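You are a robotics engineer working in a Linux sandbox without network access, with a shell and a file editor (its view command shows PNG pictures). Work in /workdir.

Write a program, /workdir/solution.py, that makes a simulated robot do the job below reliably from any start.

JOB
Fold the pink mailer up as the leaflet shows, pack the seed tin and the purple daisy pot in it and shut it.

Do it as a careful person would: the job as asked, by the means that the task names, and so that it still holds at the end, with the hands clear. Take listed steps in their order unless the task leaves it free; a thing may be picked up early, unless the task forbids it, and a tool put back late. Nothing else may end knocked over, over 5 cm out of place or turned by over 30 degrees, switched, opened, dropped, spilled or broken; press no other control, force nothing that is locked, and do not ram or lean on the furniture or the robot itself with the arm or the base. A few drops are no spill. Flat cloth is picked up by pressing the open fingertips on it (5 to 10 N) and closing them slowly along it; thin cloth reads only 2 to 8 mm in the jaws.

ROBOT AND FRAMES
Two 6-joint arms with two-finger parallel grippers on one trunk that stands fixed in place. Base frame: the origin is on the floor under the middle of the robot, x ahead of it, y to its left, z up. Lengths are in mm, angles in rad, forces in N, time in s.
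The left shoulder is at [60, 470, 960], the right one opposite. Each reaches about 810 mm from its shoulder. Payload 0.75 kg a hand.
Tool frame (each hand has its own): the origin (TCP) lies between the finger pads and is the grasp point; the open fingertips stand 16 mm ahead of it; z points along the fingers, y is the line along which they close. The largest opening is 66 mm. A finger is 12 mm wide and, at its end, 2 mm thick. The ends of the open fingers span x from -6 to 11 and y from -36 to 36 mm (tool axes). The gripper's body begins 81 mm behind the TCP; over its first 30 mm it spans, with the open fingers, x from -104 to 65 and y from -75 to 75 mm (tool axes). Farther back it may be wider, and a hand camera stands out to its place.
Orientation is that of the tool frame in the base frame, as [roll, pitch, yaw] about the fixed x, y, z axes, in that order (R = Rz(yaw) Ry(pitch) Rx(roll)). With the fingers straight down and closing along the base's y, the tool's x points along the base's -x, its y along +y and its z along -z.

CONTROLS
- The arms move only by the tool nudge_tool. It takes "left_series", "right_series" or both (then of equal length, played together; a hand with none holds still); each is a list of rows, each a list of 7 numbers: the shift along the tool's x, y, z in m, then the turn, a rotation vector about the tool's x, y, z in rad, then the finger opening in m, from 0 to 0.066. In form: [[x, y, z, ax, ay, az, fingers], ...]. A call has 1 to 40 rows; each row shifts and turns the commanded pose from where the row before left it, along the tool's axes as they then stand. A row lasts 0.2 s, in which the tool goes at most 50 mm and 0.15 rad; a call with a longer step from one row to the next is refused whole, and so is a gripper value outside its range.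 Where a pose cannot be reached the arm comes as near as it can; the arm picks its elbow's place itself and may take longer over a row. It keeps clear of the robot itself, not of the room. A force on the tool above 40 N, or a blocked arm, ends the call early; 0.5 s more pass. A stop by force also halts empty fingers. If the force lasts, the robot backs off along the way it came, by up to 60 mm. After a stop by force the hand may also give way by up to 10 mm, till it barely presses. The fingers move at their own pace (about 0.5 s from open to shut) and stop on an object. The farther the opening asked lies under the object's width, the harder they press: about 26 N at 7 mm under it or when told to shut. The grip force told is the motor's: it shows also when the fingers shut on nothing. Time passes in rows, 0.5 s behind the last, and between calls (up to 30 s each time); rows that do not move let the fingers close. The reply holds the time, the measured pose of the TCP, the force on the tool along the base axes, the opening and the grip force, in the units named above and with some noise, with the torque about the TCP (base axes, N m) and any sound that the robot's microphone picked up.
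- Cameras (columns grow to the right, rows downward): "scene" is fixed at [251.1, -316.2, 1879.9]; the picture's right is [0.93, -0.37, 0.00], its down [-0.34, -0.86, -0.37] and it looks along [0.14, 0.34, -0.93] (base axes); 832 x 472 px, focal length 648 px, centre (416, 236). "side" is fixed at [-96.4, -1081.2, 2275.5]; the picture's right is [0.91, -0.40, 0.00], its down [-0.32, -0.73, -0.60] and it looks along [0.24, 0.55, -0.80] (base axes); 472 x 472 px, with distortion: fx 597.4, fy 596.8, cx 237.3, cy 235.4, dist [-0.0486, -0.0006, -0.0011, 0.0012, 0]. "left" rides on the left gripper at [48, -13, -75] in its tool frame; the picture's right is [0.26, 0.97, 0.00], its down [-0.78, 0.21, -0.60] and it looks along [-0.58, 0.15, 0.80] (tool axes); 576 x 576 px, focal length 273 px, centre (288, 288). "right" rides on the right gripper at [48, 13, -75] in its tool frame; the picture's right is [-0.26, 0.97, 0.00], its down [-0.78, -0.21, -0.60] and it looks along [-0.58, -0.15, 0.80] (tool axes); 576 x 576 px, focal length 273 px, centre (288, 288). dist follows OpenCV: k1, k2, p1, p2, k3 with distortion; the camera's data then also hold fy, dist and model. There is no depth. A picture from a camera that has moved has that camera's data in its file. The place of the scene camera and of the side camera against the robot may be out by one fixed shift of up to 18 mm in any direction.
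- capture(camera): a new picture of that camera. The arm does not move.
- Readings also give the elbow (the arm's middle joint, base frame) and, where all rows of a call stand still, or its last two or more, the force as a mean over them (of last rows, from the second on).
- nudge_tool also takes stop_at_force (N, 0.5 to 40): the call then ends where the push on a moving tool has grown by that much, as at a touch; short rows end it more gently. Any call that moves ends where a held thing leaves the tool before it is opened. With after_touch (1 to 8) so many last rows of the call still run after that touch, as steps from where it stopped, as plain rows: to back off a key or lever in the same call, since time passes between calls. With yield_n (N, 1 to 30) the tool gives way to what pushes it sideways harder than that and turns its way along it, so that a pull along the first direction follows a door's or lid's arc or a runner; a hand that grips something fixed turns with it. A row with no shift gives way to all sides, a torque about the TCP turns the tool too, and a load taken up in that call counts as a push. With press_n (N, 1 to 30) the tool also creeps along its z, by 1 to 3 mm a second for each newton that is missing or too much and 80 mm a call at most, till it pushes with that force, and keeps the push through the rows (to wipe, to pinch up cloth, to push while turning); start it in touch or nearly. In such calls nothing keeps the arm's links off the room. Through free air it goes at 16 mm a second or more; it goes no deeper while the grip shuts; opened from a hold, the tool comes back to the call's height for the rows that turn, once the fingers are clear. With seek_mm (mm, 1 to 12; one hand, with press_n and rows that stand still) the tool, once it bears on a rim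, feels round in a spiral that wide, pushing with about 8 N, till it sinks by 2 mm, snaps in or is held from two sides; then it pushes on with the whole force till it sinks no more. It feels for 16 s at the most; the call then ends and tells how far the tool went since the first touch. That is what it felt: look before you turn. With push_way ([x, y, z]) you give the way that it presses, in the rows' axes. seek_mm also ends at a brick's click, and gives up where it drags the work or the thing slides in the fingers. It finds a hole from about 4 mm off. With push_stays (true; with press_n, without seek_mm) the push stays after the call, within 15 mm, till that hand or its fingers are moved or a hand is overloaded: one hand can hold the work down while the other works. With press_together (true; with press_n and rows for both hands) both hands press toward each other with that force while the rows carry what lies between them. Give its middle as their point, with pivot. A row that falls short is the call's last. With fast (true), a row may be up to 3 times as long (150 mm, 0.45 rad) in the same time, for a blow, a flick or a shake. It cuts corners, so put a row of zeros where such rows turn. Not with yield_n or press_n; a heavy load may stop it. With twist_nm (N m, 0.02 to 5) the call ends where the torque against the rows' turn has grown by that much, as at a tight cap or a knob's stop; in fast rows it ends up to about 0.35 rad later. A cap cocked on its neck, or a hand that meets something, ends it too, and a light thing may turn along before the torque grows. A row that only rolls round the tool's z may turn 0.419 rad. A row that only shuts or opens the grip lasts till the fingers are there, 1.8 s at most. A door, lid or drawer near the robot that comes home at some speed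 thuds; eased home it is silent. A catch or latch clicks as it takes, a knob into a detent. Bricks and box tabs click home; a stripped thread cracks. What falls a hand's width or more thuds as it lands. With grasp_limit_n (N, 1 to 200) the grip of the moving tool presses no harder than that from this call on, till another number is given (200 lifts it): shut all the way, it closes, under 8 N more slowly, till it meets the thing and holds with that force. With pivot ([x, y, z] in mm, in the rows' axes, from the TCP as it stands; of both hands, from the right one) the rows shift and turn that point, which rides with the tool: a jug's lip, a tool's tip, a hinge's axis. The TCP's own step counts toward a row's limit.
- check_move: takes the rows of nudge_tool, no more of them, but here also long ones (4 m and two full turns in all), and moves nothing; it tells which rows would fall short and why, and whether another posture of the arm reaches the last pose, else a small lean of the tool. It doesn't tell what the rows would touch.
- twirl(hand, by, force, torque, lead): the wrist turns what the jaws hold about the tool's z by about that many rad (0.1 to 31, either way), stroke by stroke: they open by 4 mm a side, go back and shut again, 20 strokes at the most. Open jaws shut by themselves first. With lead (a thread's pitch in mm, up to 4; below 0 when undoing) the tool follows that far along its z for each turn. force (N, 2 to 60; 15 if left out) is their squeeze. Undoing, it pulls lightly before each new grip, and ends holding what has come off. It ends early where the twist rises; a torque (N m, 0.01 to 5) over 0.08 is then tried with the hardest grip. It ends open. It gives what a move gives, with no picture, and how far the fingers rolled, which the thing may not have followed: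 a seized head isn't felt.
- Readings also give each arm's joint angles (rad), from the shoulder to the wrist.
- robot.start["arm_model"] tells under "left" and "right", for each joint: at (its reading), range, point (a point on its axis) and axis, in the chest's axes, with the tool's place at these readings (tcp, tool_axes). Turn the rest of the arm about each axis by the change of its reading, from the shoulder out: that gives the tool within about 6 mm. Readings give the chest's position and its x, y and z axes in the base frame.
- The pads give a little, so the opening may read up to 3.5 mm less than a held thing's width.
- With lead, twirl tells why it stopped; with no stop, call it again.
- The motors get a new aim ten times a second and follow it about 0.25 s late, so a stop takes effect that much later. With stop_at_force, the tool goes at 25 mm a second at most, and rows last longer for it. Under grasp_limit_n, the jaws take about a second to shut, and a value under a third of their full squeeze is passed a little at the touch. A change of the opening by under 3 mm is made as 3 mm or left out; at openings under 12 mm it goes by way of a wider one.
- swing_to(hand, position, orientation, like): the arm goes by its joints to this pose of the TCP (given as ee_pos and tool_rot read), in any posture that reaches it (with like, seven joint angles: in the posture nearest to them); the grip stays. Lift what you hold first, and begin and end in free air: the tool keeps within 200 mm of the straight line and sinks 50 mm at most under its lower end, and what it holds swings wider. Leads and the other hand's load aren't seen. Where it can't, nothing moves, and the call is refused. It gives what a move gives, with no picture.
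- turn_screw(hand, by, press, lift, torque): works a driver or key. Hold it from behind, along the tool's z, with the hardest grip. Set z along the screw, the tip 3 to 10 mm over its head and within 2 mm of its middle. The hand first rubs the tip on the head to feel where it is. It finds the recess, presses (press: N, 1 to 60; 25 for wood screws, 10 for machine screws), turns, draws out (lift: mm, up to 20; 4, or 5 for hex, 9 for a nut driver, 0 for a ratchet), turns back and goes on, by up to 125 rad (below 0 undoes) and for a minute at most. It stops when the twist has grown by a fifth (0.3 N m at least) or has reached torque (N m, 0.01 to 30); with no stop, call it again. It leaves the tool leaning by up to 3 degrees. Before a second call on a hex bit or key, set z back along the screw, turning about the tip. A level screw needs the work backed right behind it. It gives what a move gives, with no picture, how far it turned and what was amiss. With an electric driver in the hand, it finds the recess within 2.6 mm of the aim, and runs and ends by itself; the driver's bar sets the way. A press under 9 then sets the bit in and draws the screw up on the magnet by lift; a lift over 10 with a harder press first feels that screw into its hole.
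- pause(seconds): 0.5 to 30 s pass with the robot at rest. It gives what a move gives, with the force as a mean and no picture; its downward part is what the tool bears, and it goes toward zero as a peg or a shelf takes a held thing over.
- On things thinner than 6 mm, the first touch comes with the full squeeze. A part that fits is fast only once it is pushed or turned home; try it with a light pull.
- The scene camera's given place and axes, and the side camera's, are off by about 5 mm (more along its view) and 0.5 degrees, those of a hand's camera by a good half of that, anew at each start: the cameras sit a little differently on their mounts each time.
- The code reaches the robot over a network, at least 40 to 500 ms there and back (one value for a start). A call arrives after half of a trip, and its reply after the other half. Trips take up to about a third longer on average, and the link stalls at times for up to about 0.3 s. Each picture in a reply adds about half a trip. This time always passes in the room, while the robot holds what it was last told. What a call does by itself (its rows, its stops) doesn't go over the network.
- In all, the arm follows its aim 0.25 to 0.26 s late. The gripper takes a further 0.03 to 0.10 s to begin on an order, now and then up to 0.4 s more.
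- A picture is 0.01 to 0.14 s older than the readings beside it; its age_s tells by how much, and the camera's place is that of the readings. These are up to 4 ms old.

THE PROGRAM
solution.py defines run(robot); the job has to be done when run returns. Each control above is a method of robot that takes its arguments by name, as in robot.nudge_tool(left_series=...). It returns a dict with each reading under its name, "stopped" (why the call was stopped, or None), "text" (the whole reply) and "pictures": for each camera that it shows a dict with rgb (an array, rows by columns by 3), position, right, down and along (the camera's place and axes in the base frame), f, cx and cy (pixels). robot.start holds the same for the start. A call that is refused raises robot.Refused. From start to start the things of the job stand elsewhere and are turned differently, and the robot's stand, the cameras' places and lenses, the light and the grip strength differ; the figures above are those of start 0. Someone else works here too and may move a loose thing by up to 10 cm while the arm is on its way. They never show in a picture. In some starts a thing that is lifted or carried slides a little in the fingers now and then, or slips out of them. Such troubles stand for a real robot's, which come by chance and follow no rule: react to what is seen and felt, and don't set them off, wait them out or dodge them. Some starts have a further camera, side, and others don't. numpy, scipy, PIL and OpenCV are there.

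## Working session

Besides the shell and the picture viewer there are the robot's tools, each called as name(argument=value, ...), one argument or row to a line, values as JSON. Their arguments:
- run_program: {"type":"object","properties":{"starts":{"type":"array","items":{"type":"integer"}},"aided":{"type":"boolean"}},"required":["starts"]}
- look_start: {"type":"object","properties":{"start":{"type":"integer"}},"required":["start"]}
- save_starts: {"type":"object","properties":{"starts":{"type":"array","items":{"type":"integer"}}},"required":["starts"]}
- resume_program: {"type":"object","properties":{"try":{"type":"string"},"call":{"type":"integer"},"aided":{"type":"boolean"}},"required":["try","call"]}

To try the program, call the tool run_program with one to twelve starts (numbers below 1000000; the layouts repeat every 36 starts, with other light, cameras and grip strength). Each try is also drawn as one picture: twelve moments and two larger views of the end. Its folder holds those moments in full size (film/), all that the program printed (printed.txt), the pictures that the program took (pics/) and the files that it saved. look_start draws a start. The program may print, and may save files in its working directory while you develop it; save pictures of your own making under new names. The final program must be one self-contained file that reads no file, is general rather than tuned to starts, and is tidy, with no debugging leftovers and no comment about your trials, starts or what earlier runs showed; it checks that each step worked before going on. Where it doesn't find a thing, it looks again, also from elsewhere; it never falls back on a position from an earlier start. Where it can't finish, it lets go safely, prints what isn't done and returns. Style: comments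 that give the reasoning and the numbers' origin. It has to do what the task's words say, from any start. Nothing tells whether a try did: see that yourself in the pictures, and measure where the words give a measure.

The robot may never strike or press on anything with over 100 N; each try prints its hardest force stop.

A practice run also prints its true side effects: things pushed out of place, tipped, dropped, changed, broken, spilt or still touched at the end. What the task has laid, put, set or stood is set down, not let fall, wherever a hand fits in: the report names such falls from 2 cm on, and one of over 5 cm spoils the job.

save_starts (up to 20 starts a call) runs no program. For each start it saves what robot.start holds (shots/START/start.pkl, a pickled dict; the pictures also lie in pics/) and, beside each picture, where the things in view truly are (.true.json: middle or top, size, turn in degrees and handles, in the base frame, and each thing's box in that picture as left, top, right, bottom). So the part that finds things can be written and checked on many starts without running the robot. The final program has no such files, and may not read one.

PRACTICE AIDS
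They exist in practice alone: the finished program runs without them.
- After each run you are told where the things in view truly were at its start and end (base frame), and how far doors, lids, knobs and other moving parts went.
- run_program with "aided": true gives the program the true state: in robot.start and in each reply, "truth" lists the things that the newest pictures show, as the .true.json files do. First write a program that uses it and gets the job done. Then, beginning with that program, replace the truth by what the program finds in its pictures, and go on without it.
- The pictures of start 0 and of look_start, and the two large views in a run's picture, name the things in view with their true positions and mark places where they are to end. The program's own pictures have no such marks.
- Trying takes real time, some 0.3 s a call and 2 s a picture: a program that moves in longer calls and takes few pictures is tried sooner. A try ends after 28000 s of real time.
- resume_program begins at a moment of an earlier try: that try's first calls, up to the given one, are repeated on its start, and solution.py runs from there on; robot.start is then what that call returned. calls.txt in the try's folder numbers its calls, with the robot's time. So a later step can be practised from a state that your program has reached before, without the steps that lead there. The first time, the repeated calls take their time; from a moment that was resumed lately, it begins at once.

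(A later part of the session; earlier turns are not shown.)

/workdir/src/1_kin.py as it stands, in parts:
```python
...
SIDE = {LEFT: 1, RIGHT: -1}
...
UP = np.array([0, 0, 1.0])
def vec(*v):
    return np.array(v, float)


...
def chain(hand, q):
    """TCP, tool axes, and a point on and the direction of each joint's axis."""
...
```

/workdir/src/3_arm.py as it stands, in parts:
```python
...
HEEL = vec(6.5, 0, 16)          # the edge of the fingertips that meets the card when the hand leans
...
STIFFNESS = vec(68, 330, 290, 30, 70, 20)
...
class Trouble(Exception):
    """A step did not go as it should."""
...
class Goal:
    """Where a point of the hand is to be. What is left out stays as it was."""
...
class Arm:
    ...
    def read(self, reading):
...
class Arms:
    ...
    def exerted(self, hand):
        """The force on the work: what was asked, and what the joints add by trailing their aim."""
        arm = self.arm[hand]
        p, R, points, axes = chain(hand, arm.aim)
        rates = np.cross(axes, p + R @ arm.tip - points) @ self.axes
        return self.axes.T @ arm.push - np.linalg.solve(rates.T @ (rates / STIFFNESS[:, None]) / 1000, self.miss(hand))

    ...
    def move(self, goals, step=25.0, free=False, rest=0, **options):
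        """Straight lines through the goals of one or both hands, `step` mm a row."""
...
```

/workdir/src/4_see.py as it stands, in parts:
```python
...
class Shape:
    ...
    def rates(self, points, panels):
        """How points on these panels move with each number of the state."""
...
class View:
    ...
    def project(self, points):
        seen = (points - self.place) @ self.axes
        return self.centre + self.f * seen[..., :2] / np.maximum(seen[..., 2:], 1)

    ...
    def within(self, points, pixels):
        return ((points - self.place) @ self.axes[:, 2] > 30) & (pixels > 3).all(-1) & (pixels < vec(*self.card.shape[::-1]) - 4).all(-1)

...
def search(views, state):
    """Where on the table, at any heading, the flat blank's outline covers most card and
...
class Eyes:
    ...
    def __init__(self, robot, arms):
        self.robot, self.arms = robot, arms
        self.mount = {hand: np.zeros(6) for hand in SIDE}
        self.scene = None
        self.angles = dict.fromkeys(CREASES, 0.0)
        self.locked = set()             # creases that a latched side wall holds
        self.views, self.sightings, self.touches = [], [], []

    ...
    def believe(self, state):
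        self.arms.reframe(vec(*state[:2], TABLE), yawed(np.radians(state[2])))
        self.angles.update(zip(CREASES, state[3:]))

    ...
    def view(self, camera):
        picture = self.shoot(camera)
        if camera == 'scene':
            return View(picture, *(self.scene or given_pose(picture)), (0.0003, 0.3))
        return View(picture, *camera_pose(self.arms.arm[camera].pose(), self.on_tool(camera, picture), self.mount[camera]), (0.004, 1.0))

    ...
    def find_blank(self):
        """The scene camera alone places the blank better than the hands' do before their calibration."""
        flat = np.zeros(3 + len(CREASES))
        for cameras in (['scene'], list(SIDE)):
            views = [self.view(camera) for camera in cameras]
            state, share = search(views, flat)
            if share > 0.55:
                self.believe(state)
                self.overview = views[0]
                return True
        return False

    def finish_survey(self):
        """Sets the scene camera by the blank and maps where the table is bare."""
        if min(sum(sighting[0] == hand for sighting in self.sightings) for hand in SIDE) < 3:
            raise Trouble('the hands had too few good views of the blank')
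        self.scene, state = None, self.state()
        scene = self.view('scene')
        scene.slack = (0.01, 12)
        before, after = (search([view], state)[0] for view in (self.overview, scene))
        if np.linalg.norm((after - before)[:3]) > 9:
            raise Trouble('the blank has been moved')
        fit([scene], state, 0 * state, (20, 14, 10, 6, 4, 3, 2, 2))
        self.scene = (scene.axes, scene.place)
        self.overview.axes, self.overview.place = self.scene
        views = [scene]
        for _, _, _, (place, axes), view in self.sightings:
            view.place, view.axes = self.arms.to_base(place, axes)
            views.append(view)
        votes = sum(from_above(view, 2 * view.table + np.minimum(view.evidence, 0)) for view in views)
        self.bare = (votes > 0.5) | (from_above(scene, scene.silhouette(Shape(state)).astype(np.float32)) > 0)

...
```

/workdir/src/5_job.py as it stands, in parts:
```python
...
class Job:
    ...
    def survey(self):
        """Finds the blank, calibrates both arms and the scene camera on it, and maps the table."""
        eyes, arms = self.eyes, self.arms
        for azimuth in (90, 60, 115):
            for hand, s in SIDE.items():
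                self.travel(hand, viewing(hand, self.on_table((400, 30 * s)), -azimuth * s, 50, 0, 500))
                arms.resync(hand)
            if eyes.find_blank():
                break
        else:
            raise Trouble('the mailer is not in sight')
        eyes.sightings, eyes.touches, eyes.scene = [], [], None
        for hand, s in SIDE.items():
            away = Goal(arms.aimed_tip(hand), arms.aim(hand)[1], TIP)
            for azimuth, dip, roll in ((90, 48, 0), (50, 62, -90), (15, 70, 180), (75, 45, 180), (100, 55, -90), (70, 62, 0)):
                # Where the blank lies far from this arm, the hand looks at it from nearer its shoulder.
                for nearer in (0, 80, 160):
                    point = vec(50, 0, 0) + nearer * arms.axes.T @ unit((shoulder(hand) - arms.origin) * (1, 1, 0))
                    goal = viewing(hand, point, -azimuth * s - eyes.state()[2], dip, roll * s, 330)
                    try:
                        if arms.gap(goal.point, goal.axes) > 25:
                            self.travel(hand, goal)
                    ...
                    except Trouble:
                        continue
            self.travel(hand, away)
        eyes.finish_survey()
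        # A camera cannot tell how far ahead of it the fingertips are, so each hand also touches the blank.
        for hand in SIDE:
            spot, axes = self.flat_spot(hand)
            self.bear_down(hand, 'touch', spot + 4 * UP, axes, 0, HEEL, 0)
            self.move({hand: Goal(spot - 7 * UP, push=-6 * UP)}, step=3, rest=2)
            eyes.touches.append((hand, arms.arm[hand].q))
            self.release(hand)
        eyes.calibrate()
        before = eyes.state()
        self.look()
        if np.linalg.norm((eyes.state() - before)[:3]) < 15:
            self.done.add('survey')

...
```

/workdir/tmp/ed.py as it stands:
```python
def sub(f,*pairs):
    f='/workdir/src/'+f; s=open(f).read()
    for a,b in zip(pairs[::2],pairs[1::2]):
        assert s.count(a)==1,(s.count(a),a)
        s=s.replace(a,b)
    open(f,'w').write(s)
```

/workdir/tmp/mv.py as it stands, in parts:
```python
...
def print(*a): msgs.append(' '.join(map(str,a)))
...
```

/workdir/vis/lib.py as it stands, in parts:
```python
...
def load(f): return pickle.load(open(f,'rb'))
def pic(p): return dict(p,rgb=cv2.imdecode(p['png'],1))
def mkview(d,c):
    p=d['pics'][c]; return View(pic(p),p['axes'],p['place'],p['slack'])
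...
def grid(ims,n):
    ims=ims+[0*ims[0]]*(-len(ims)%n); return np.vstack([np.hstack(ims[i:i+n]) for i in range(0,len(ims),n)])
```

```bash
cd /workdir; cat src/dev.py; cat src/fake.py; cat rep.sh; cat runs/074_start104/sum.txt | head -40
```

```text
# ================= development wrapper =================
import pickle, builtins, os, sys, time, traceback, copy
np.set_printoptions(precision=1, suppress=True, linewidth=220)
AIDED_LOOK = True; AIDED_THINGS = True; SAVE = True; RESUME = None; STOP_AFTER = None; CHUNK = 0; BOTH = False
_out = open('out.txt', 'w'); _sum = open('sum.txt', 'w')
def log(*a): builtins.print(*a, file=_out, flush=True)
def print(*a): t = ' '.join(map(str, a)); t = t if 'CRASH' in t else t.split('\n')[0][:150]; log('#', t); builtins.print(t, file=_sum, flush=True)
TN = {'front wall': 'front', 'back wall': 'back', 'lid': 'lid', 'tuck flap': 'tuck'}
for _s in SIDE:
    TN.update({_s + ' outer wall': _s + ' outer', _s + ' wall top': _s + ' top', _s + ' inner wall': _s + ' inner',
               _s + ' front ear': _s + ' front ear', _s + ' back ear': _s + ' back ear', _s + ' lid wing': _s + ' wing'})
def short(k): return ''.join(w[0] for w in k.split()).upper() if ' ' in k else k
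class Spy:
    def __init__(s, robot):
        s.robot = robot; s.start = robot.start; s.Refused = robot.Refused; s.n = 0; s.ang = dict.fromkeys(CREASES, 0.0); s.things = {}; s.trace = []; s.pose = None; s.stale = []; s.job = None; s.what = ''; s.note(robot.start)
    def note(s, r):
        T = r.get('truth')
        if not T: return
        P = {'front wall': (-54, 0), 'back wall': (54, 0), 'left outer wall': (0, 83.4), 'right outer wall': (0, -83.4)}; a = []; b = []; yaw = s.pose[2] if s.pose is not None else 0
        for t in T:
            k = t['name'].replace('pink mailer ', ''); s.things[k] = t
            if k in TN: s.ang[TN[k]] = t['now']
            if k == 'pink mailer': a.append((0, 0)); b.append(t['centre'][:2]); yaw = t['yaw'] + 90
            if k in P: a.append(P[k]); b.append(t['pivot'][:2])
        if a:
            a = np.array(a, float); b = np.array(b); da = a - a.mean(0); db = b - b.mean(0)
            ang = np.arctan2((da[:, 0] * db[:, 1] - da[:, 1] * db[:, 0]).sum(), (da * db).sum()) if len(a) > 2 else np.radians(yaw)
            s.pose = vec(*(b.mean(0) - yawed(ang)[:2, :2] @ a.mean(0)), np.degrees(ang))
        seen = {TN[t['name'][12:]]: t for t in T if t['name'][12:] in TN}; s.stale = [k for k in s.ang if k not in seen]
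        for wall, kids in (('back', ('lid', 'left back ear', 'right back ear')), ('front', ('left front ear', 'right front ear')), ('left outer', ('left top',)), ('right outer', ('right top',))):
            for k in kids:
                if wall in s.stale and k in seen and s.pose is not None:
                    Rb = yawed(np.radians(s.pose[2])); X = Rb.T @ (vec(*seen[k]['pivot']) - vec(*s.pose[:2], 741.4))
                    out = np.cross(vec(0, 0, 1), vec(*PANELS[wall][2], 0)); a = np.degrees(np.arctan2(X[2], (X - vec(*PANELS[wall][1], 0)) @ out))
                    if 'ear' in k:
                        ax = Rb.T @ vec(*seen[k]['axis']); ax = ax * np.sign(ax[2] if abs(ax[2]) > .1 else (ax @ out) * (X - vec(*PANELS[wall][1], 0)) @ out); a = np.degrees(np.arctan2(ax[2], ax @ out))
                    s.ang[wall] = a; s.stale.remove(wall)
    gauge = (np.eye(2), np.zeros(2), 0.)
    def g(s, p): return s.gauge[0] @ vec(*p[:2]) + s.gauge[1]
    def state(s): return None if s.pose is None else vec(*s.g(s.pose), s.pose[2] + s.gauge[2], *s.ang.values())
    def __getattr__(s, name):
        def f(**k):
            r = getattr(s.robot, name)(**k); s.n += 1; s.note(r)
            for l in r.get('text', '').split('\n'):
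                if any(w in l for w in ('short', 'sound', 'heard', 'left the tool', 'stopped')): print('   >>', s.n, l[:160])
                elif re.sub(r'[-\d.]+', '', l)[:60] not in SEEN: SEEN.add(re.sub(r'[-\d.]+', '', l)[:60]); s.n > 3 and 'tru' not in l[:12] and log('   TEXT', s.n, l[:200])
            return r
        return f
    def show(s, tag, hands):
        A = s.job.arms; o = f'{s.n} {tag}'
        for h in [h for h in SIDE if h in hands or (BOTH and s.job.holding[h])]:
            a = A.arm[h]; o += f" |{h[0]} {np.round(A.tip(h)).astype(int)} e{np.round(A.miss(h)).astype(int)} F{np.round(A.axes.T @ a.force).astype(int)}" + (f' w{a.opening:.1f}' if .5 < a.opening < 65 else '')
        box = None
        if s.pose is not None:
            box = (vec(*s.g(s.pose), 741.4), s.pose[2] + s.gauge[2], s.things.get('pink mailer', {}).get('tilt', 0)); d = A.axes.T @ (box[0] - A.origin); y = box[1] - s.job.eyes.state()[2]
            if max(abs(d[:2]).max(), abs(y) * 1.5, box[2]) > 1.5: o += f' box({d[0]:.0f},{d[1]:.0f},{y:.0f},t{box[2]})'
        ang = s.ang if s.pose is not None else s.job.angles
        if not hasattr(s.job, 'shown'): s.job.shown = dict.fromkeys(CREASES, 0)
        ch = {k: round(v) for k, v in ang.items() if abs(v - s.job.shown[k]) >= 1.5}; s.job.shown.update(ch)
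        log(re.sub(r'\[ +', '[', re.sub(' +', ' ', o)), *[f'{short(k)}={v}' for k, v in ch.items()])
        s.trace.append(dict(n=s.n, tag=tag, ang=dict(ang), box=box, frame=(A.axes, A.origin), hands={h: (*A.pose(h), A.arm[h].opening) for h in SIDE}, q={h: A.arm[h].aim for h in SIDE}))
S = None; SEEN = set()
_play = Arms.play
def play(self, tracks, free=False, rest=0, **k):
    f = sys._getframe(1); names = []
    while f and f.f_code.co_name != 'until': names.append(f.f_code.co_name); f = f.f_back
    tag = '.'.join([n for n in names if n not in ('move', '<lambda>', 'play')][:2][::-1])
    n = len(next(iter(tracks.values())))
    try:
        if CHUNK and not free and n > CHUNK:
            for i in range(0, n, CHUNK):
                r = _play(self, {h: t[i:i + CHUNK] for h, t in tracks.items()}, free, rest * (i + CHUNK >= n), **k)
                if i + CHUNK < n: S.show(tag + '~', tracks)
            return r
        return _play(self, tracks, free, rest, **k)
    finally:
        for h in tracks:
            if abs(tracks[h][-1][0] - self.arm[h].offset - self.arm[h].q).max() > .15: print('   BRANCH', S.n, tag, tracks[h][-1][0] - self.arm[h].offset, self.arm[h].q)
        if not (tag.endswith('settle') or tag.startswith('stand_by')): S.show(tag, tracks)
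Arms.play = play
_shoot = Eyes.shoot
def shoot(self, camera):
    p = _shoot(self, camera); S.shots[camera] = p; return p
Eyes.shoot = shoot
def dump(kind, eyes, views, **more):
    if SAVE:
        pics = {c: dict(f=S.shots[c]['f'], cx=S.shots[c]['cx'], cy=S.shots[c]['cy'], png=cv2.imencode('.png', np.asarray(S.shots[c]['rgb']))[1], axes=v[0], place=v[1], slack=v[2]) for c, v in views.items()}
        pickle.dump(dict(kind=kind, what=S.what, n=S.n, pics=pics, truth=S.state(), stale=S.stale, things={k: dict(S.things[k], centre=[*S.g(S.things[k]['centre']), S.things[k]['centre'][2]]) for k in THINGS if k in S.things}, gauge=S.gauge,
                         hands={h: (*a.pose(), a.opening, a.q + a.offset) for h, a in eyes.arms.arm.items()}, **more), open(f'look{S.n:04d}.pkl', 'wb'))
_sight = Eyes.sight
def sight(self, hand):
    ok = _sight(self, hand); S.views = {}
    if ok: v = self.sightings[-1][4]; dump('sight', self, {hand: (v.axes, v.place, v.slack)}, after=self.state(), sighting=self.sightings[-1][:4])
    log(S.n, 'SIGHT', hand, ok, self.state()[:3], np.degrees(self.arms.arm[hand].offset)); return ok
Eyes.sight = sight
_view = Eyes.view
def view(self, camera):
    v = _view(self, camera); S.views[camera] = (v.axes, v.place, v.slack); return v
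Eyes.view = view
_look = getattr(Eyes, 'look', None)
def look(self, hands, unsure, moved):
    before = self.state(); S.views = {}; t0 = time.process_time(); ok = False
    try:
        if AIDED_LOOK:
            for c in ['scene', *SIDE]: self.view(c)
            t = S.state()
            if t is not None: self.believe(t)
            ok = True
        else: ok = _look(self, hands, unsure, moved)
    finally:
        dump('look', self, S.views, before=before, after=self.state(), free=hands, unsure=unsure, moved=moved)
        t, e = S.state(), self.state()
        o = f'{S.n} LOOK {e[:3]} ' + ' '.join(f'{short(k)}={self.angles[k]:.0f}' for k in (unsure if len(unsure) < 8 else CREASES))
        if t is not None and not AIDED_LOOK:
            o += f' | err {(e - t)[:3]} ' + ' '.join(f'{short(k)}{d:+.0f}' + '?' * (k in S.stale) for k, d in zip(CREASES, (e - t)[3:]) if abs(d) > 2.5) + f' {time.process_time() - t0:.1f}s'
        log(o, '' if ok else 'FAILED')
        if not ok or (t is not None and 'survey' in S.job.done and (abs(e - t) > np.r_[4, 4, 2, [99 if k in S.stale else 15 for k in CREASES]]).any()): print('   L', re.sub(r'LOOK.*\|', '', o), '' if ok else 'FAILED')
    return ok
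Eyes.look = look
_thing = getattr(Eyes, 'find_thing', None)
def find_thing(self, name, views=None):
    if views is not None:
        p = _thing(self, name, views) if not AIDED_THINGS else None
        if p is not None and np.linalg.norm(p - S.job.things[name]) > 12: print('   MOVED', S.n, name, S.job.things[name], p, *([S.g(S.things[name]['centre'])] if name in S.things else []))
        return p
    S.views = {}; p = None
    try:
        if AIDED_THINGS:
            for c in ['scene', RIGHT]: self.view(c)
            p = S.g(S.things[name]['centre']) if S.pose is not None or name not in S.job.things else S.job.things[name]
        else: p = _thing(self, name)
    finally:
        dump('thing', self, S.views, name=name, after=self.state()); log(S.n, 'THING', name, p, *(['err', p - S.g(S.things[name]['centre'])] if name in S.things and p is not None else []))
    return p
Eyes.find_thing = find_thing
def run(robot):
    global S
    S = Spy(robot); S.shots = {}; S.views = {}; job = S.job = Job(S); skip = None
    if RESUME:
        d = pickle.load(open('/workdir/runs/' + RESUME + '.pkl', 'rb')); S.n = d['n']; skip = d['what']
        for h in SIDE: job.arms.arm[h].__dict__.update(d['arm'][h])
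        job.arms.reframe(*d['frame']); job.angles.update(d['eyes'].pop('angles')); job.eyes.__dict__.update(d['eyes']); job.holding.update(d['holding']); job.things.update(d['things']); job.done.update(d['done'])
        S.ang.update({k: d['ang'][k] for k in S.stale}); S.things = {**d['sthings'], **S.things}; S.gauge = d['gauge']
    try:
        for i, part in enumerate(job.plan()):
            if skip:
                if part[0] == skip: skip = None
                continue
            S.what = part[0]; log('--', part[0]); t0 = time.process_time(); job.until(*part)
            t = S.state() if S.state() is not None else job.eyes.state()
            print(f'c{S.n}', part[0], *([np.round(t[:3]).astype(int)] + [f'{short(k)}={a:.0f}' for k, a in zip(CREASES, t[3:]) if abs(a - getattr(job, 'told', {}).get(k, 0)) > 3])); job.told = dict(zip(CREASES, t[3:]))
            if part[0] == 'find the mailer' and S.pose is not None:
                print('   cal', *[np.degrees(a.offset) for a in job.arms.arm.values()], len(job.eyes.sightings), 'err', (job.eyes.state() - t)[:3])
                if S.pose is not None: e = job.eyes.state(); Q = yawed(np.radians(e[2] - S.pose[2]))[:2, :2]; S.gauge = (Q, e[:2] - Q @ S.pose[:2], e[2] - S.pose[2])
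                if SAVE: pickle.dump(dict(bare=job.eyes.bare), open('map.pkl', 'wb'))
            pickle.dump(dict(n=S.n, what=part[0], arm={h: a.__dict__ for h, a in job.arms.arm.items()}, frame=(job.arms.origin, job.arms.axes), holding=job.holding, things=job.things, done=job.done, ang=S.ang, sthings=S.things, gauge=S.gauge,
                             eyes={k: v for k, v in job.eyes.__dict__.items() if k not in ('robot', 'arms', 'views', 'overview', 'sightings')}), open(f'c{S.n}.pkl', 'wb'))
            if part[0] == STOP_AFTER: break
        else: print('ALL DONE')
    except Unfinished as what:
        print('NOT DONE', what)
    except Exception:
        print('CRASH', traceback.format_exc()[-900:])
    pickle.dump(S.trace, open('trace.pkl', 'wb'))
"""dry run: checks reach and paths only"""
import pickle,sys,os,json,glob
D='/workdir/tmp/dry'+os.environ.get('D',''); os.makedirs(D,exist_ok=True); os.chdir(D); exec(open('/workdir/solution.py').read())
SAVE=False; RESUME=None; AIDED_LOOK=AIDED_THINGS=True; N=int(sys.argv[1])
class Fake:
    class Refused(Exception): pass
    def __init__(s,n):
        s.start=pickle.load(open(f'/workdir/shots/{n}/start.pkl','rb')); s.start['truth']=[t for f in glob.glob(f'/workdir/shots/{n}/pics/*.true.json') for t in json.load(open(f))['things'] if 'mailer' not in t['name']]
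        s.r=dict(s.start); del s.r['truth']; s.r['text']=''; s.r['stopped']=None; s.n=0; s.rows=0
    def put(s,h,w):
        a=S.job.arms.arm[h]; q=a.aim-a.offset; p,R=forward(h,q); f=sys._getframe(); names=[]
        while f: names.append(f.f_code.co_name); f=f.f_back
        if w<1: w=2. if 'pinch' in names else 5. if 'squeeze' in names else 9. if 'fold_side' in names else w
        if w==20 and ('park' in names or 'pack' in names): w=49. if 'tin' in S.what else 40.
        s.r.update({h+'_ee_pos':p,h+'_tool_rot':Rotation.from_matrix(R).as_euler('xyz'),h+'_joint angles':np.insert(q,2,0),h+'_width':w})
    def swing_to(s,**k): return dict(s.r)
    def nudge_tool(s,**k):
        s.n+=1; s.rows+=max(len(k.get(h+'_series',[])) for h in SIDE)
        for h in SIDE:
            for r in k.get(h+'_series',[]): assert np.linalg.norm(r[:3])<=.05 and np.linalg.norm(r[3:6])<=.15 and 0<=r[6]<=.0660001,r
            if h+'_series' in k: s.put(h,r[6]*1000)
        return dict(s.r)
    def capture(s,camera): return dict(s.r,pictures=s.start['pictures'])
    def pause(s,**k): return dict(s.r)
Eyes.view=lambda s,c:None; Eyes.sight=lambda s,h:log('sight',h)
def find_blank(s):
    c0,a=pickle.load(open('/workdir/tmp/poses.pkl','rb'))[N]; s.believe(np.r_[c0,np.degrees(a),np.zeros(len(CREASES))]); return True
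Eyes.find_blank=find_blank
def finish(s): s.bare=pickle.load(open('/workdir/tmp/rooms.pkl','rb'))[N]
Eyes.finish_survey=finish; Eyes.calibrate=lambda s:None
_row=Arm.command_for
def row(s,q,*a):
    if abs(q-s.aim).max()>.3: print('JUMP',s.hand,S.n,s.aim,q)
    return _row(s,q,*a)
Arm.command_for=row; Arm.learn=lambda *a:None
V={'__name__':'v'}; exec(open('/workdir/dev/viz.py').read(),V); _play2=Arms.play
SW=[]
def play2(s,tracks,free=False,*a,**k):
    hit={}
    for h,t in tracks.items():
        Q=np.array([q for q,_,_ in t]); tr=sys._getframe(1).f_code.co_name=='travel'; Q=Q[-1:] if tr else Q; m=np.minimum(Q-JOINT_RANGE[:,0],JOINT_RANGE[:,1]-Q).min(0)
        if os.environ.get('LIM') and (abs(Q[:,4]).min()<.3 or m.min()<.12): print('LIM',S.n+1,sys._getframe(2).f_code.co_name,h,'q5 %.2f'%abs(Q[:,4]).min(),'j%d %.2f'%(m.argmin()+1,m.min()))
    if RIGHT in tracks and not any(w in S.what for w in ('find','aside','pack')):
        for q,w,_ in tracks[RIGHT]: SW.append((S.what,free,*forward(RIGHT,q),w))
    for h in (tracks if len(sys.argv)>2 and re.search(os.environ.get('WHAT',''),S.what) else ()):
        for q,w,_ in tracks[h][::2]:
            hands={o:(*s.aim(o),s.arm[o].width) for o in SIDE}; hands[h]=(*s.from_base(*forward(h,q)),w)
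            for c in V['contacts'](dict(ang=S.job.angles,hands=hands,frame=(s.axes,s.origin)),float(os.environ.get('NEAR',1))):
                n,d=c.rsplit(' ',1)
                if (free and n[0]==h[0] and 'floor' not in n) or '-r.' in n or 'platform' in n or 'table' in n or re.search(os.environ.get('ALSO','zzz'),n): hit[n]=min(hit.get(n,99),int(d))
    hit={k:v for k,v in hit.items() if v<8}
    if hit: print('PATH',S.n+1,sys._getframe(2).f_code.co_name,hit)
    return _play2(s,tracks,free,*a,**k)
Arms.play=play2
_slide=Job.slide
def slide(s):
    if not hasattr(s,'at'): s.at=f'{s.things[TIN]} {s.things[POT]} {np.linalg.norm(s.things[TIN]-s.things[POT]):.0f}'
    _slide(s)
Job.slide=slide
if os.environ.get('OFF'):
    OFF=vec(*eval(os.environ['OFF'])); _sl=Job.slide
    def slide2(s):
        _sl(s); st=s.eyes.state(); st[:3]+=OFF; s.eyes.believe(st); s.done.add(tuple(s.place))
    Job.slide=slide2; Job.put_in_place=lambda s,k:s.place is None or tuple(s.place) in s.done or s.slide()
f=Fake(N); run(f); builtins.print(N,'dry',f.n,round(f.rows*.2+f.n*.7),[l.strip()[:170] for l in open('sum.txt') if not l.startswith('c') and not l.startswith('PATH')][:4],getattr(S.job,'at',''))
if os.environ.get('SWEEP'):
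    pickle.dump(SW,open('/workdir/tmp/sweep.pkl','wb'))
for d in runs/$1_start*; do echo "== ${d#runs/} $(tail -1 $d/sum.txt | cut -c1-60) $(grep -c . $d/calls.txt)"; grep -v '^c[0-9]' $d/sum.txt | grep -v 'sound\|heard\|ALL DONE\|   cal \|left the tool' | cut -c1-${2:-150} | head -${3:-8}; done
   >> 38 stopped in row 6 (left hand): the force on the tool passed its limit at 41 N (the readings are from after the stop); the commanded pose is no
trying again to find the mailer: stopped in row 6 (left hand): the force on the tool passed its limit at 41 N (the readings are from after the stop); 
trying again to find the mailer: the blank has been moved
   >> 120 stopped in row 6 (left hand): the force on the tool passed its limit at 52 N (the readings are from after the stop); the commanded pose is n
trying again to find the mailer: stopped in row 6 (left hand): the force on the tool passed its limit at 52 N (the readings are from after the stop); 
trying again to find the mailer: the blank has been moved
NOT DONE find the mailer
```

```bash
cd /workdir; grep -n "bear_down\|survey " runs/074_start104/out.txt | head -30; echo; for d in runs/07[34]_start*; do echo $d; grep "^[0-9]* survey |" $d/out.txt | head -2; done; sed -n 540,565p src/5_job.py
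```

```text
31:34 bear_down.travel |l [30 124 40] e[0 -1 1] F[1 1 2] box(3,1,0,t0)
32:35 survey.bear_down |l [29 126 15] e[-1 1 0] F[-2 1 3] box(3,1,0,t0)
33:37 survey.bear_down |l [29 126 8] e[-1 1 -1] F[-3 2 3] box(3,1,0,t0)
38:38 survey |l [31 124 5] e[0 0 0] F[-1 -1 2] box(5,-1,0,t0)
100:114 bear_down.travel |l [30 126 39] e[0 1 0] F[0 0 2] box(3,0,0,t0)
101:115 survey.bear_down |l [27 125 15] e[-3 0 0] F[-1 1 2] box(3,0,0,t0)
102:119 survey.bear_down |l [27 126 8] e[-3 1 -1] F[-3 1 3] box(3,0,0,t0)
104:120 survey |l [28 124 5] e[0 0 0] F[-2 0 2] box(4,-1,0,t0)

runs/073_start100
39 survey |l [86 104 4] e[1 -1 6] F[-5 10 20] box(-4,-1,-0,t0)
46 survey |r [32 -124 4] e[2 1 6] F[-10 -7 23] box(-2,-0,-0,t0)
runs/073_start101
37 survey |l [32 124 3] e[2 -1 5] F[-10 2 20] box(2,2,0,t0)
43 survey |r [30 -122 5] e[0 3 7] F[-3 -12 19] box(2,5,0,t0)
runs/073_start102
40 survey |l [30 123 4] e[0 -2 6] F[-11 8 31] box(2,-3,-1,t0)
45 survey |r [32 -121 5] e[2 4 7] F[-6 -8 19] box(5,-0,-0,t0)
runs/073_start103
38 survey |l [32 124 4] e[2 -1 6] F[-10 7 25] box(2,4,1,t0)
43 survey |r [34 -120 6] e[4 5 8] F[-5 -9 18] box(3,7,1,t0)
runs/073_start104
38 survey |l [32 123 4] e[2 -2 6] F[-11 9 34] box(5,-1,0,t0)
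43 survey |r [32 -122 4] e[2 3 6] F[-5 -7 16] box(7,2,0,t0)
runs/073_start105
41 survey |l [33 123 5] e[3 -2 7] F[-10 5 26]
49 survey |r [30 -123 4] e[0 2 6] F[-7 -9 18] box(2,3,0,t0)
runs/074_start104
38 survey |l [31 124 5] e[0 0 0] F[-1 -1 2] box(5,-1,0,t0)
120 survey |l [28 124 5] e[0 0 0] F[-2 0 2] box(4,-1,0,t0)
runs/074_start106
32 survey |l [31 125 3] e[1 0 5] F[-11 2 20] box(2,-2,-1,t0)
38 survey |r [179 -97 7] e[1 3 9] F[-3 -11 20] box(2,-0,-0,t0)
runs/074_start107
40 survey |l [85 103 4] e[0 -2 6] F[-7 13 28] box(-1,-6,-1,t0)
48 survey |r [32 -124 5] e[2 1 7] F[-10 -3 16] box(1,-5,-0,t0)
runs/074_start108
40 survey |l [33 125 3] e[3 0 5] F[-10 5 26] box(9,-1,-1,t0)
46 survey |r [31 -125 3] e[1 0 5] F[-2 -7 14] box(10,0,-1,t0)
runs/074_start109
38 survey |l [31 125 3] e[1 0 5] F[-12 5 23] box(-4,1,-0,t0)
46 survey |r [33 -122 5] e[3 3 7] F[-1 -7 16] box(-4,2,0,t0)
runs/074_start110
37 survey |l [31 123 4] e[1 -2 6] F[-6 8 24] box(1,-5,-1,t0)
45 survey |r [33 -123 4] e[3 2 6] F[-7 -8 20] box(2,-3,-0,t0)
runs/074_start111
39 survey |l [29 124 4] e[-1 -1 6] F[-9 12 30] box(-1,-2,-0,t0)
46 survey |r [30 -125 4] e[0 0 6] F[-9 -5 15] box(0,-2,-1,t0)
runs/074_start112
37 survey |l [34 124 3] e[4 -1 5] F[-8 5 22] box(5,0,-0,t0)
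42 survey |r [30 -122 5] e[0 3 7] F[-4 -9 16] box(5,2,0,t0)
        self.move({LEFT: [at(a, (a - 90) / 9) for a in range(140, 89, -10)] + [at(79, 0, 8), Goal((-80, -62, 95))]})
        self.angles['front'] = 74
        self.look('front')

    # ------------------------------------------------------------ ears and side walls

    def squeeze(self, hand, flap, along, reach):
        """Folds a flap that is already well bent flat onto its panel, so that it stays at a right
        angle. One finger swings it round while the other waits behind the panel; then the jaws
        shut on both layers. Returns whether they did: two layers read 4 to 7 mm."""
        Q, t = panel_poses({**self.angles, flap: 0})[flap]
        crease, inside, axis = Q @ vec(along, PANELS[flap][1][1], 0) + t, Q[:, 2], Q @ vec(*PANELS[flap][2], 0)
        out = np.cross(inside, axis)
        fingers = -cos(26) * out - sin(26) * np.sign(axis[2]) * axis
        pad = 1 if axes_of(fingers, inside)[2, 0] < 0 else -1
        axes = axes_of(fingers, pad * inside)

        def at(a, force=0, off=2.4):
            onward = cos(a) * inside - sin(a) * out
            point = crease + reach * (cos(a) * out + sin(a) * inside) - off * onward
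            width = (point - crease) @ inside + np.interp(a, [110, 135], [10, 2.5]) if a >= 90 else reach + 11
            return Goal(point, axes, pad_tip(pad, width), width, force * onward)

        now = min(self.angles[flap], 85)
        first = at(now, off=14)
        way = [at(a, force) for a, force in (*zip(np.linspace(now, 90, 4), (0, 1, 1.5, 1.5)), (105, 1.5), (120, 1), (132, 0), (144, 0), (154, 0))]
```

```bash
cd /workdir; sed -n 1,75p runs/074_start104/out.txt | cut -c1-170
```

```text
-- find the mailer
1 survey.travel |l [414 277 323] e[1 -1 10] F[-3 0 -2] box(311,166,5,t0)
3 survey.travel |r [414 -278 317] e[1 0 4] F[-5 -2 -2] box(311,166,5,t0)
   TEXT 5 taken
6 survey.travel |l [71 144 179] e[0 0 0] F[1 0 1] box(-21,3,2,t0)
7 SIGHT left True [310.2 168.9   4.3] [ 0.1 -0.1 -0.2 -1.2  1.1 -0.2]
8 survey.travel |l [-10 104 196] e[0 0 0] F[5 -1 0] box(1,-3,0,t0)
9 SIGHT left True [308.8 168.3   4.6] [ 0.  -0.3  0.1 -1.1  0.9  0.1]
10 survey.travel |l [-38 17 214] e[0 0 2] F[-1 3 -1] box(2,-2,0,t0)
11 SIGHT left True [310.8 167.8   4.8] [ 0.   0.3 -0.  -0.8  0.6 -0.1]
12 survey.travel |l [5 165 155] e[-1 0 1] F[-3 -1 2] box(0,-2,0,t0)
13 SIGHT left True [311.3 167.8   5.1] [ 0.1  0.4 -0.  -0.9  0.6  0.4]
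15 survey.travel |l [98 135 180] e[-1 1 -1] F[-6 1 0] box(-0,-2,-0,t0)
16 SIGHT left True [311.3 168.2   5.2] [ 0.   0.4  0.  -0.9  0.6  0.4]
17 survey.travel |l [36 98 208] e[-1 1 0] F[4 -4 1] box(-0,-2,-0,t0)
18 SIGHT left True [311.3 168.4   5.1] [ 0.   0.4  0.  -0.9  0.6  0.4]
19 survey.travel |l [86 109 313] e[-1 0 0] F[-5 2 -2] box(-1,-2,-0,t0)
20 survey.travel |r [50 -144 180] e[1 1 1] F[-6 -7 -1] box(-1,-2,-0,t0)
21 SIGHT right True [308.  166.1   4.6] [-0.2  0.   0.  -0.1  2.2 -0.3]
22 survey.travel |r [-26 -94 196] e[-1 -1 -1] F[5 9 0] box(3,-0,0,t0)
23 SIGHT right True [307.8 166.3   4.6] [-0.3  0.  -0.2  0.1  1.9 -0.4]
24 survey.travel |r [-75 -74 213] e[0 1 2] F[-1 -10 -1] box(3,-0,0,t0)
25 SIGHT right True [307.8 165.4   4.6] [-0.3 -0.3  0.2 -0.1  1.8 -0.4]
26 survey.travel |r [-20 -156 155] e[-1 0 1] F[-3 -4 2] box(3,1,0,t0)
27 SIGHT right True [307.8 165.2   4.6] [-0.3 -0.3  0.3 -0.3  1.8 -0.4]
28 survey.travel |r [75 -140 179] e[-1 0 -2] F[3 3 2] box(3,1,0,t0)
29 SIGHT right True [307.9 165.2   4.6] [-0.3 -0.4  0.4 -0.1  1.8 -0.4]
30 survey.travel |r [-15 -167 210] e[-1 -1 1] F[7 9 0] box(3,1,0,t0)
31 SIGHT right True [307.8 165.1   4.6] [-0.3 -0.4  0.3 -0.1  1.8 -0.4]
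32 survey.travel |r [62 -453 316] e[1 0 3] F[2 0 -3] box(3,1,0,t0)
34 bear_down.travel |l [30 124 40] e[0 -1 1] F[1 1 2] box(3,1,0,t0)
35 survey.bear_down |l [29 126 15] e[-1 1 0] F[-2 1 3] box(3,1,0,t0)
37 survey.bear_down |l [29 126 8] e[-1 1 -1] F[-3 2 3] box(3,1,0,t0)
   TEXT 38 left_mean force: [-12.86, 9.24, 34.77]
   TEXT 38 right_mean force: [2.0, 0.69, -1.79]
   TEXT 38 stops so far: 1, the hardest at 41 N
#    >> 38 stopped in row 6 (left hand): the force on the tool passed its limit at 41 N (the readings are from after the stop); the commanded pose is no
38 survey |l [31 124 5] e[0 0 0] F[-1 -1 2] box(5,-1,0,t0)
# trying again to find the mailer: stopped in row 6 (left hand): the force on the tool passed its limit at 41 N (the readings are from after the stop); 
39 recover.release |l [34 121 38] e[3 -3 2] F[3 -1 -4] box(5,-1,0,t0)
46 LOOK [309.3 163.5   4.5] front=1 back=0 lid=0 tuck=-0 LO=0 LT=0 LI=1 LFE=-0 LBE=0 LW=0 RO=-0 RT=0 RI=-0 RFE=-1 RBE=0 RW=-0 | err [-3.7 -1.5 -0.3]  2.3s 
47 survey.travel |l [93 107 313] e[0 -1 0] F[-5 2 -2] box(4,1,0,t0)
48 survey.travel |r [91 -447 314] e[3 0 1] F[-6 -1 -3] box(4,1,0,t0)
50 survey.travel |l [72 142 179] e[2 -2 1] F[0 0 2] box(5,-4,2,t0)
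51 SIGHT left True [308.6 167.7   3.7] [ 0.1 -0.2 -0.1 -1.2  1.3 -0.6]
52 survey.travel |l [-12 103 196] e[-1 0 -1] F[5 -1 0] box(4,-3,1,t0)
53 SIGHT left True [310.1 166.6   4.4] [ 0.1 -0.2  0.  -1.1  1.   0. ]
54 survey.travel |l [-38 17 212] e[1 0 0] F[0 5 0] box(3,-2,0,t0)
55 SIGHT left True [312.7 165.8   4.8] [ 0.1  0.2 -0.  -0.8  0.6  0.2]
56 survey.travel |l [6 164 155] e[-1 -1 1] F[-2 -1 1]
57 SIGHT left True [313.1 166.1   5.1] [ 0.   0.4  0.  -0.8  0.6  0.4]
59 survey.travel |l [98 135 181] e[0 0 0] F[-5 2 -1]
60 SIGHT left True [313.1 166.4   5.1] [ 0.   0.3  0.1 -0.8  0.6  0.4]
61 survey.travel |l [38 98 207] e[0 1 -1] F[5 -4 0] box(-0,-2,-0,t0)
62 SIGHT left True [313.  166.8   5. ] [-0.   0.3  0.1 -0.8  0.6  0.3]
63 survey.travel |l [92 107 313] e[1 2 0] F[-3 2 -2] box(-0,-2,-0,t0)
64 survey.travel |r [50 -144 179] e[0 2 0] F[-6 -6 0] box(-0,-2,-0,t0)
65 SIGHT right True [309.4 164.2   4.5] [-0.2  0.  -0.  -0.2  2.1 -0.2]
66 survey.travel |r [-23 -94 197] e[2 0 0] F[6 8 -1] box(4,0,0,t0)
67 SIGHT right True [308.6 164.3   4.3] [-0.  -0.  -0.1 -0.1  1.8  0. ]
68 survey.travel |r [-75 -74 211] e[0 2 0] F[-1 -7 -1] box(4,0,0,t0)
69 SIGHT right True [309.  163.7   4.4] [-0.2 -0.2  0.1 -0.   1.8 -0.3]
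70 survey.travel |r [-20 -156 156] e[-1 1 2] F[-3 -4 2] box(4,1,0,t0)
71 SIGHT right True [309.3 163.6   4.5] [-0.2 -0.3  0.3 -0.1  1.7 -0.3]
72 survey.travel |r [77 -139 180] e[1 1 -1] F[-9 -8 -2] box(4,1,0,t0)
73 SIGHT right True [309.6 164.1   4.5] [-0.2 -0.2  0.1 -0.1  1.7 -0.4]
74 survey.travel |r [-14 -166 208] e[0 0 0] F[5 9 1] box(3,0,0,t0)
75 SIGHT right True [309.7 164.1   4.5] [-0.2 -0.2  0.1 -0.1  1.7 -0.3]
76 survey.travel |r [86 -447 314] e[0 1 -1] F[-6 -1 -3] box(3,0,0,t0)
# trying again to find the mailer: the blank has been moved
82 LOOK [310.1 163.1   4.5] front=1 back=-0 lid=0 tuck=-0 LO=0 LT=0 LI=-0 LFE=-1 LBE=-0 LW=0 RO=-0 RT=0 RI=0 RFE=-1 RBE=0 RW=0 | err [-2.9 -1.9 -0.3]  2.2s 
83 survey.travel |l [93 108 314] e[1 0 0] F[-5 2 -3] box(3,1,0,t0)
84 survey.travel |r [87 -447 312] e[0 0 -2] F[-5 -1 -3] box(3,1,0,t0)
86 survey.travel |l [71 144 178] e[1 0 0] F[1 0 2] box(-19,2,2,t0)
87 SIGHT left True [311.7 167.6   4.3] [ 0.1 -0.1 -0.2 -1.2  1.2 -0.1]
```

```bash
cd /workdir; ls runs/074_start109 | head -60 | tr '\n' ' '; echo; cat runs/074_start109/sum.txt | cut -c1-200; grep -n -i "left the tool\|thud" runs/074_start109/out.txt | head; sed -n '/move the purple/,+40p' runs/074_start109/out.txt | cut -c1-190 | head -50
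```

```text
c52.pkl c54.pkl c64.pkl calls.txt film film.png look0007.pkl look0009.pkl look0011.pkl look0013.pkl look0016.pkl look0018.pkl look0021.pkl look0023.pkl look0025.pkl look0027.pkl look0029.pkl look0031.pkl look0052.pkl look0054.pkl look0056.pkl look0059.pkl look0062.pkl look0064.pkl look0065.pkl look0067.pkl look0081.pkl look0083.pkl look0086.pkl look0089.pkl look0092.pkl look0095.pkl look0098.pkl look0101.pkl look0103.pkl look0107.pkl look0109.pkl look0112.pkl look0115.pkl look0118.pkl look0121.pkl look0124.pkl look0127.pkl look0129.pkl look0133.pkl look0135.pkl look0138.pkl look0141.pkl look0144.pkl look0147.pkl look0150.pkl look0153.pkl look0155.pkl map.pkl out.txt pics printed.txt solution.py sum.txt trace.pkl 
c52 find the mailer [348 153 -11]
   cal [-1.   0.2 -0.2  3.7 -1.1 -3.7] [ 0.1 -0.2 -0.2 -1.1 -0.9  3.9] 12 err [ 5.3 -3.   0. ]
c54 find the seed tin [353 150 -11]
c64 find the purple daisy pot [353 150 -11]
c64 move the seed tin aside [353 150 -11]
   >> 74 stopped in row 9 (right hand): the held thing left the tool; the commanded pose is now the measured one
trying again to move the purple daisy pot aside: the purple daisy pot is not in the jaws
trying again to move the purple daisy pot aside: the purple daisy pot is not in sight
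trying again to move the purple daisy pot aside: the purple daisy pot is not in sight
trying again to move the purple daisy pot aside: the purple daisy pot is not in sight
NOT DONE move the purple daisy pot aside
67:#    >> 74 stopped in row 9 (right hand): the held thing left the tool; the commanded pose is now the measured one
-- move the purple daisy pot aside
65 THING purple daisy pot [444.5 -98. ] err [-0.9 -1.1]
66 hover.travel |r [137 -227 92] e[0 -1 0] F[-3 -7 2]
67 THING purple daisy pot [444.7 -98. ] err [-0.7 -1.1]
68 park.pick |r [137 -227 45] e[0 0 1] F[1 1 2]
72 park.pick |r [135 -228 18] e[-2 -2 -3] F[-1 -2 2]
73 park.pick |r [135 -226 17] e[-3 0 -4] F[-2 -4 3] w40.3
#    >> 74 stopped in row 9 (right hand): the held thing left the tool; the commanded pose is now the measured one
77 park |r [377 -297 67] e[2 -1 -2] F[-10 -8 0] w19.4
# trying again to move the purple daisy pot aside: the purple daisy pot is not in the jaws
81 LOOK [353.3 150.3 -11.1] front=1 back=-0 lid=1 tuck=-0 LO=-0 LT=0 LI=0 LFE=-1 LBE=0 LW=0 RO=0 RT=-0 RI=0 RFE=-1 RBE=0 RW=0 | err [-0. -0.  0.]  2.3s 
83 THING purple daisy pot None
84 locate.travel |r [113 -291 187] e[-2 3 0] F[-5 -5 -2]
86 THING purple daisy pot None
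87 locate.travel |r [254 -412 186] e[-1 -1 -1] F[-8 -5 -2]
89 THING purple daisy pot None
90 locate.travel |r [78 -427 187] e[3 0 0] F[6 5 1]
92 THING purple daisy pot None
93 locate.travel |r [196 -217 187] e[-2 1 0] F[-10 -12 -3]
95 THING purple daisy pot None
96 locate.travel |r [-57 -128 244] e[-1 -1 0] F[-2 -9 -2]
98 THING purple daisy pot None
99 locate.travel |r [-2 -299 188] e[-1 -1 1] F[2 7 -1]
101 THING purple daisy pot None
103 THING purple daisy pot None
# trying again to move the purple daisy pot aside: the purple daisy pot is not in sight
107 LOOK [353.3 150.4 -11.1] front=1 back=-0 lid=1 tuck=-0 LO=-0 LT=0 LI=-0 LFE=-1 LBE=-0 LW=0 RO=0 RT=-0 RI=-0 RFE=-1 RBE=0 RW=0 | err [-0.  0.  0.]  2.3s 
109 THING purple daisy pot None
110 locate.travel |r [115 -294 187] e[0 0 0] F[-5 -6 -3]
112 THING purple daisy pot None
113 locate.travel |r [256 -411 187] e[1 0 0] F[-7 -4 -2]
115 THING purple daisy pot None
116 locate.travel |r [76 -428 185] e[1 -1 -1] F[5 4 -1]
118 THING purple daisy pot None
119 locate.travel |r [195 -220 185] e[-2 -1 -2] F[-8 -12 -3]
121 THING purple daisy pot None
122 locate.travel |r [-57 -127 241] e[-2 0 -2] F[-2 -10 -2]
124 THING purple daisy pot None
125 locate.travel |r [0 -300 187] e[1 -1 0] F[3 7 1]
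127 THING purple daisy pot None
129 THING purple daisy pot None
# trying again to move the purple daisy pot aside: the purple daisy pot is not in sight
133 LOOK [353.3 150.4 -11.1] front=1 back=-0 lid=0 tuck=-0 LO=0 LT=0 LI=0 LFE=-1 LBE=-0 LW=0 RO=0 RT=-0 RI=-0 RFE=-1 RBE=-0 RW=-0 | err [-0.  0.  0.]  2.4s 
135 THING purple daisy pot None
136 locate.travel |r [114 -296 187] e[-1 -2 0] F[-4 -5 0]
138 THING purple daisy pot None
139 locate.travel |r [253 -413 186] e[-2 -2 -1] F[-5 -4 0]
141 THING purple daisy pot None
142 locate.travel |r [77 -426 186] e[2 0 -1] F[5 5 1]
144 THING purple daisy pot None
```

```bash
cd /workdir; cat runs/074_start109/printed.txt | tail -20 | cut -c1-400; echo; sed -n 72,80p runs/074_start109/calls.txt | cut -c1-400; cat vis/lib.py; python3 - <<'E'
import pickle
d=pickle.load(open('/workdir/runs/074_start109/look0086.pkl','rb')); print(d['things']); print(d['pics'].keys())
E
```

```text
72 146.1 s nudge_tool
73 149.8 s nudge_tool
74 153.3 s nudge_tool
75 154.2 s swing_to
76 155.2 s swing_to
77 156.8 s nudge_tool
78 163.2 s nudge_tool
79 163.4 s capture
80 163.7 s capture
import pickle,glob,sys,time,os
exec(''.join(open('/workdir/src/'+f).read() for f in ('1_kin.py','2_model.py','3_arm.py','4_see.py')))
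np.set_printoptions(precision=1,suppress=True,linewidth=200)
def short(k): return ''.join(w[0] for w in k.split()).upper() if ' ' in k else k
def load(f): return pickle.load(open(f,'rb'))
def pic(p): return dict(p,rgb=cv2.imdecode(p['png'],1))
def mkview(d,c):
    p=d['pics'][c]; return View(pic(p),p['axes'],p['place'],p['slack'])
def overlay(d,c,view,state,size=420,lines=True):
    im=cv2.cvtColor(pic(d['pics'][c])['rgb'],cv2.COLOR_RGB2BGR); sh=Shape(state)
    P=view.project(np.vstack([COARSE[n]@Q.T+t for n,Q,t in zip(NAMES,sh.turns,sh.shifts)])); lo,hi=P.min(0).clip(0),np.minimum(P.max(0),im.shape[1::-1]); m=(lo+hi)/2; k=size/((hi-lo).max()+30)
    im=cv2.warpAffine(im,np.array([[k,0,size/2-k*m[0]],[0,k,size/2-k*m[1]]]),(size,size),flags=cv2.INTER_CUBIC)
    if lines:
        for p in view.edges(sh)[2]: cv2.circle(im,tuple(np.round((k*(p-m)+size/2)*4).astype(int)),3,(0,255,0),-1,cv2.LINE_AA,2)
    cv2.putText(im,f"{d['n']} {c}",(3,14),0,.5,(0,255,255),1); return im
def grid(ims,n):
    ims=ims+[0*ims[0]]*(-len(ims)%n); return np.vstack([np.hstack(ims[i:i+n]) for i in range(0,len(ims),n)])
{'seed tin': {'name': 'seed tin', 'centre': [np.float64(595.3946890674815), np.float64(-153.87822530878722), 749.0], 'size': [50.0, 50.0, 18.0], 'yaw': 140.0, 'tilt': 0, 'foot_top_z': [740.0, 758.0]}, 'purple daisy pot': {'name': 'purple daisy pot', 'centre': [np.float64(507.38972417506676), np.float64(-138.90738183606155), 759.0], 'size': [42.0, 41.0, 36.0], 'yaw': -91.0, 'tilt': 77, 'foot_top_z': [731.0, 786.0]}}
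dict_keys(['right', 'scene'])
```

```bash
cd /workdir; grep -n "overview" src/*.py | cut -c1-140; cat tmp/ed.py; python3 - <<'E'
exec(open('/workdir/tmp/ed.py').read())
sub('5_job.py', """        eyes, arms = self.eyes, self.arms
        for azimuth in (90, 60, 115):""", """        eyes, arms = self.eyes, self.arms
        eyes.sightings, eyes.touches, eyes.scene = [], [], None
        for azimuth in (90, 60, 115):""",
"""        eyes.sightings, eyes.touches, eyes.scene = [], [], None
        for hand, s in SIDE.items():
            away""", """        for hand, s in SIDE.items():
            away""",
"""            self.move({hand: Goal(spot - 7 * UP, push=-6 * UP)}, step=3, rest=2)
""", """            for depth in range(1, 14, 2):
                self.move({hand: Goal(spot - depth * UP, push=-6 * UP)}, step=3, rest=2)
                if arms.exerted(hand)[2] < -15:
                    break
            else:
                raise Trouble('the hand does not meet the blank')
""")
sub('4_see.py', """        for cameras in (['scene'], list(SIDE)):
            views = [self.view(camera) for camera in cameras]
            state, share = search(views, flat)
            if share > 0.55:
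                self.believe(state)
                self.overview = views[0]
                return True
        return False
""", """        self.overview = self.view('scene')
        state, share = search([self.overview], flat)
        if share < 0.55:
            state, share = search([self.view(hand) for hand in SIDE], flat)
        if share >= 0.55:
            self.believe(state)
        return share >= 0.55
""", """        self.scene, state = None, self.state()
        scene = self.view('scene')
""", """        scene, state = self.view('scene'), self.state()
""", """        self.overview.axes, self.overview.place = self.scene
""", "", """        self.scene = None
        self.angles""", """        self.scene = None               # the scene camera's pose, once it has been set by the blank
        self.overview = self.bare = None
        self.angles""")
E
python3 - <<'E'
import pickle,glob,sys
exec(open('/workdir/vis/lib.py').read())
# exerted model vs measured for survey touches
for d in sorted(glob.glob('/workdir/runs/07[34]_start*')):
    tr=[t for t in pickle.load(open(d+'/trace.pkl','rb')) if t['tag']=='survey'][:2]
    o=[]
    for t,h in zip(tr,SIDE):
        q=t['q'][h]; p,R,points,axes=chain(h,q); rates=np.cross(axes,p+R@HEEL-points); K=np.linalg.inv(rates.T@(rates/STIFFNESS[:,None])/1000); C=rates.T@(rates/STIFFNESS[:,None])/1000
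        o.append((h,round(K[2,2],1),round(1/C[2,2],1)))
    print(d[-12:],o)
E
```

```text
src/4_see.py:435:                self.overview = views[0]
src/4_see.py:446:        before, after = (search([view], state)[0] for view in (self.overview, scene))
src/4_see.py:451:        self.overview.axes, self.overview.place = self.scene
src/dev.py:159:                             eyes={k: v for k, v in job.eyes.__dict__.items() if k not in ('robot', 'arms', 'views', 'overvie
def sub(f,*pairs):
    f='/workdir/src/'+f; s=open(f).read()
    for a,b in zip(pairs[::2],pairs[1::2]):
        assert s.count(a)==1,(s.count(a),a)
        s=s.replace(a,b)
    open(f,'w').write(s)
073_start100 [('left', np.float64(2.8), np.float64(1.1)), ('right', np.float64(3.1), np.float64(1.2))]
073_start101 [('left', np.float64(2.4), np.float64(1.1)), ('right', np.float64(2.5), np.float64(0.9))]
073_start102 [('left', np.float64(3.9), np.float64(1.7)), ('right', np.float64(2.2), np.float64(0.8))]
073_start103 [('left', np.float64(3.7), np.float64(1.5)), ('right', np.float64(2.5), np.float64(0.9))]
073_start104 [('left', np.float64(4.0), np.float64(2.0)), ('right', np.float64(1.9), np.float64(0.7))]
073_start105 [('left', np.float64(2.4), np.float64(1.4)), ('right', np.float64(1.4), np.float64(0.5))]
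074_start104 [('left', np.float64(3.9), np.float64(1.9)), ('right', np.float64(1.1), np.float64(1.0))]
074_start106 [('left', np.float64(2.9), np.float64(1.2)), ('right', np.float64(2.3), np.float64(0.9))]
074_start107 [('left', np.float64(3.4), np.float64(1.6)), ('right', np.float64(1.6), np.float64(0.6))]
074_start108 [('left', np.float64(3.5), np.float64(1.9)), ('right', np.float64(1.8), np.float64(0.6))]
074_start109 [('left', np.float64(2.7), np.float64(1.4)), ('right', np.float64(1.9), np.float64(0.7))]
074_start110 [('left', np.float64(3.7), np.float64(1.5)), ('right', np.float64(2.3), np.float64(0.9))]
074_start111 [('left', np.float64(3.5), np.float64(1.6)), ('right', np.float64(1.5), np.float64(0.6))]
074_start112 [('left', np.float64(3.3), np.float64(1.6)), ('right', np.float64(2.0), np.float64(0.7))]
```

```bash
cd /workdir; cat > vis/ly.py <<'E'
exec(open('/workdir/vis/lib.py').read())
ims=[]
for n in (81,83,86,89,92,95,98,101):
    d=load(f'/workdir/runs/074_start109/look{n:04d}.pkl'); t=d['things']['purple daisy pot']
    for c in d['pics']:
        if c=='scene' and n!=86: continue
        v=mkview(d,c); P=vec(*t['centre']); px=v.project(P)
        if not v.within(P[None],px[None])[0]: continue
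        k=220/(v.f*90/np.linalg.norm(P-v.place)); im=cv2.cvtColor(pic(d['pics'][c])['rgb'],cv2.COLOR_RGB2BGR)
        im=cv2.warpAffine(im,np.array([[k,0,110-k*px[0]],[0,k,110-k*px[1]]]),(220,220),flags=cv2.INTER_CUBIC); cv2.putText(im,f'{n} {c} {k:.1f}',(3,14),0,.5,(0,255,255),1); ims.append(im)
cv2.imwrite('/workdir/tmp/ly.png',grid(ims,5))
E
python3 vis/ly.py
```

```text
(no output)
```

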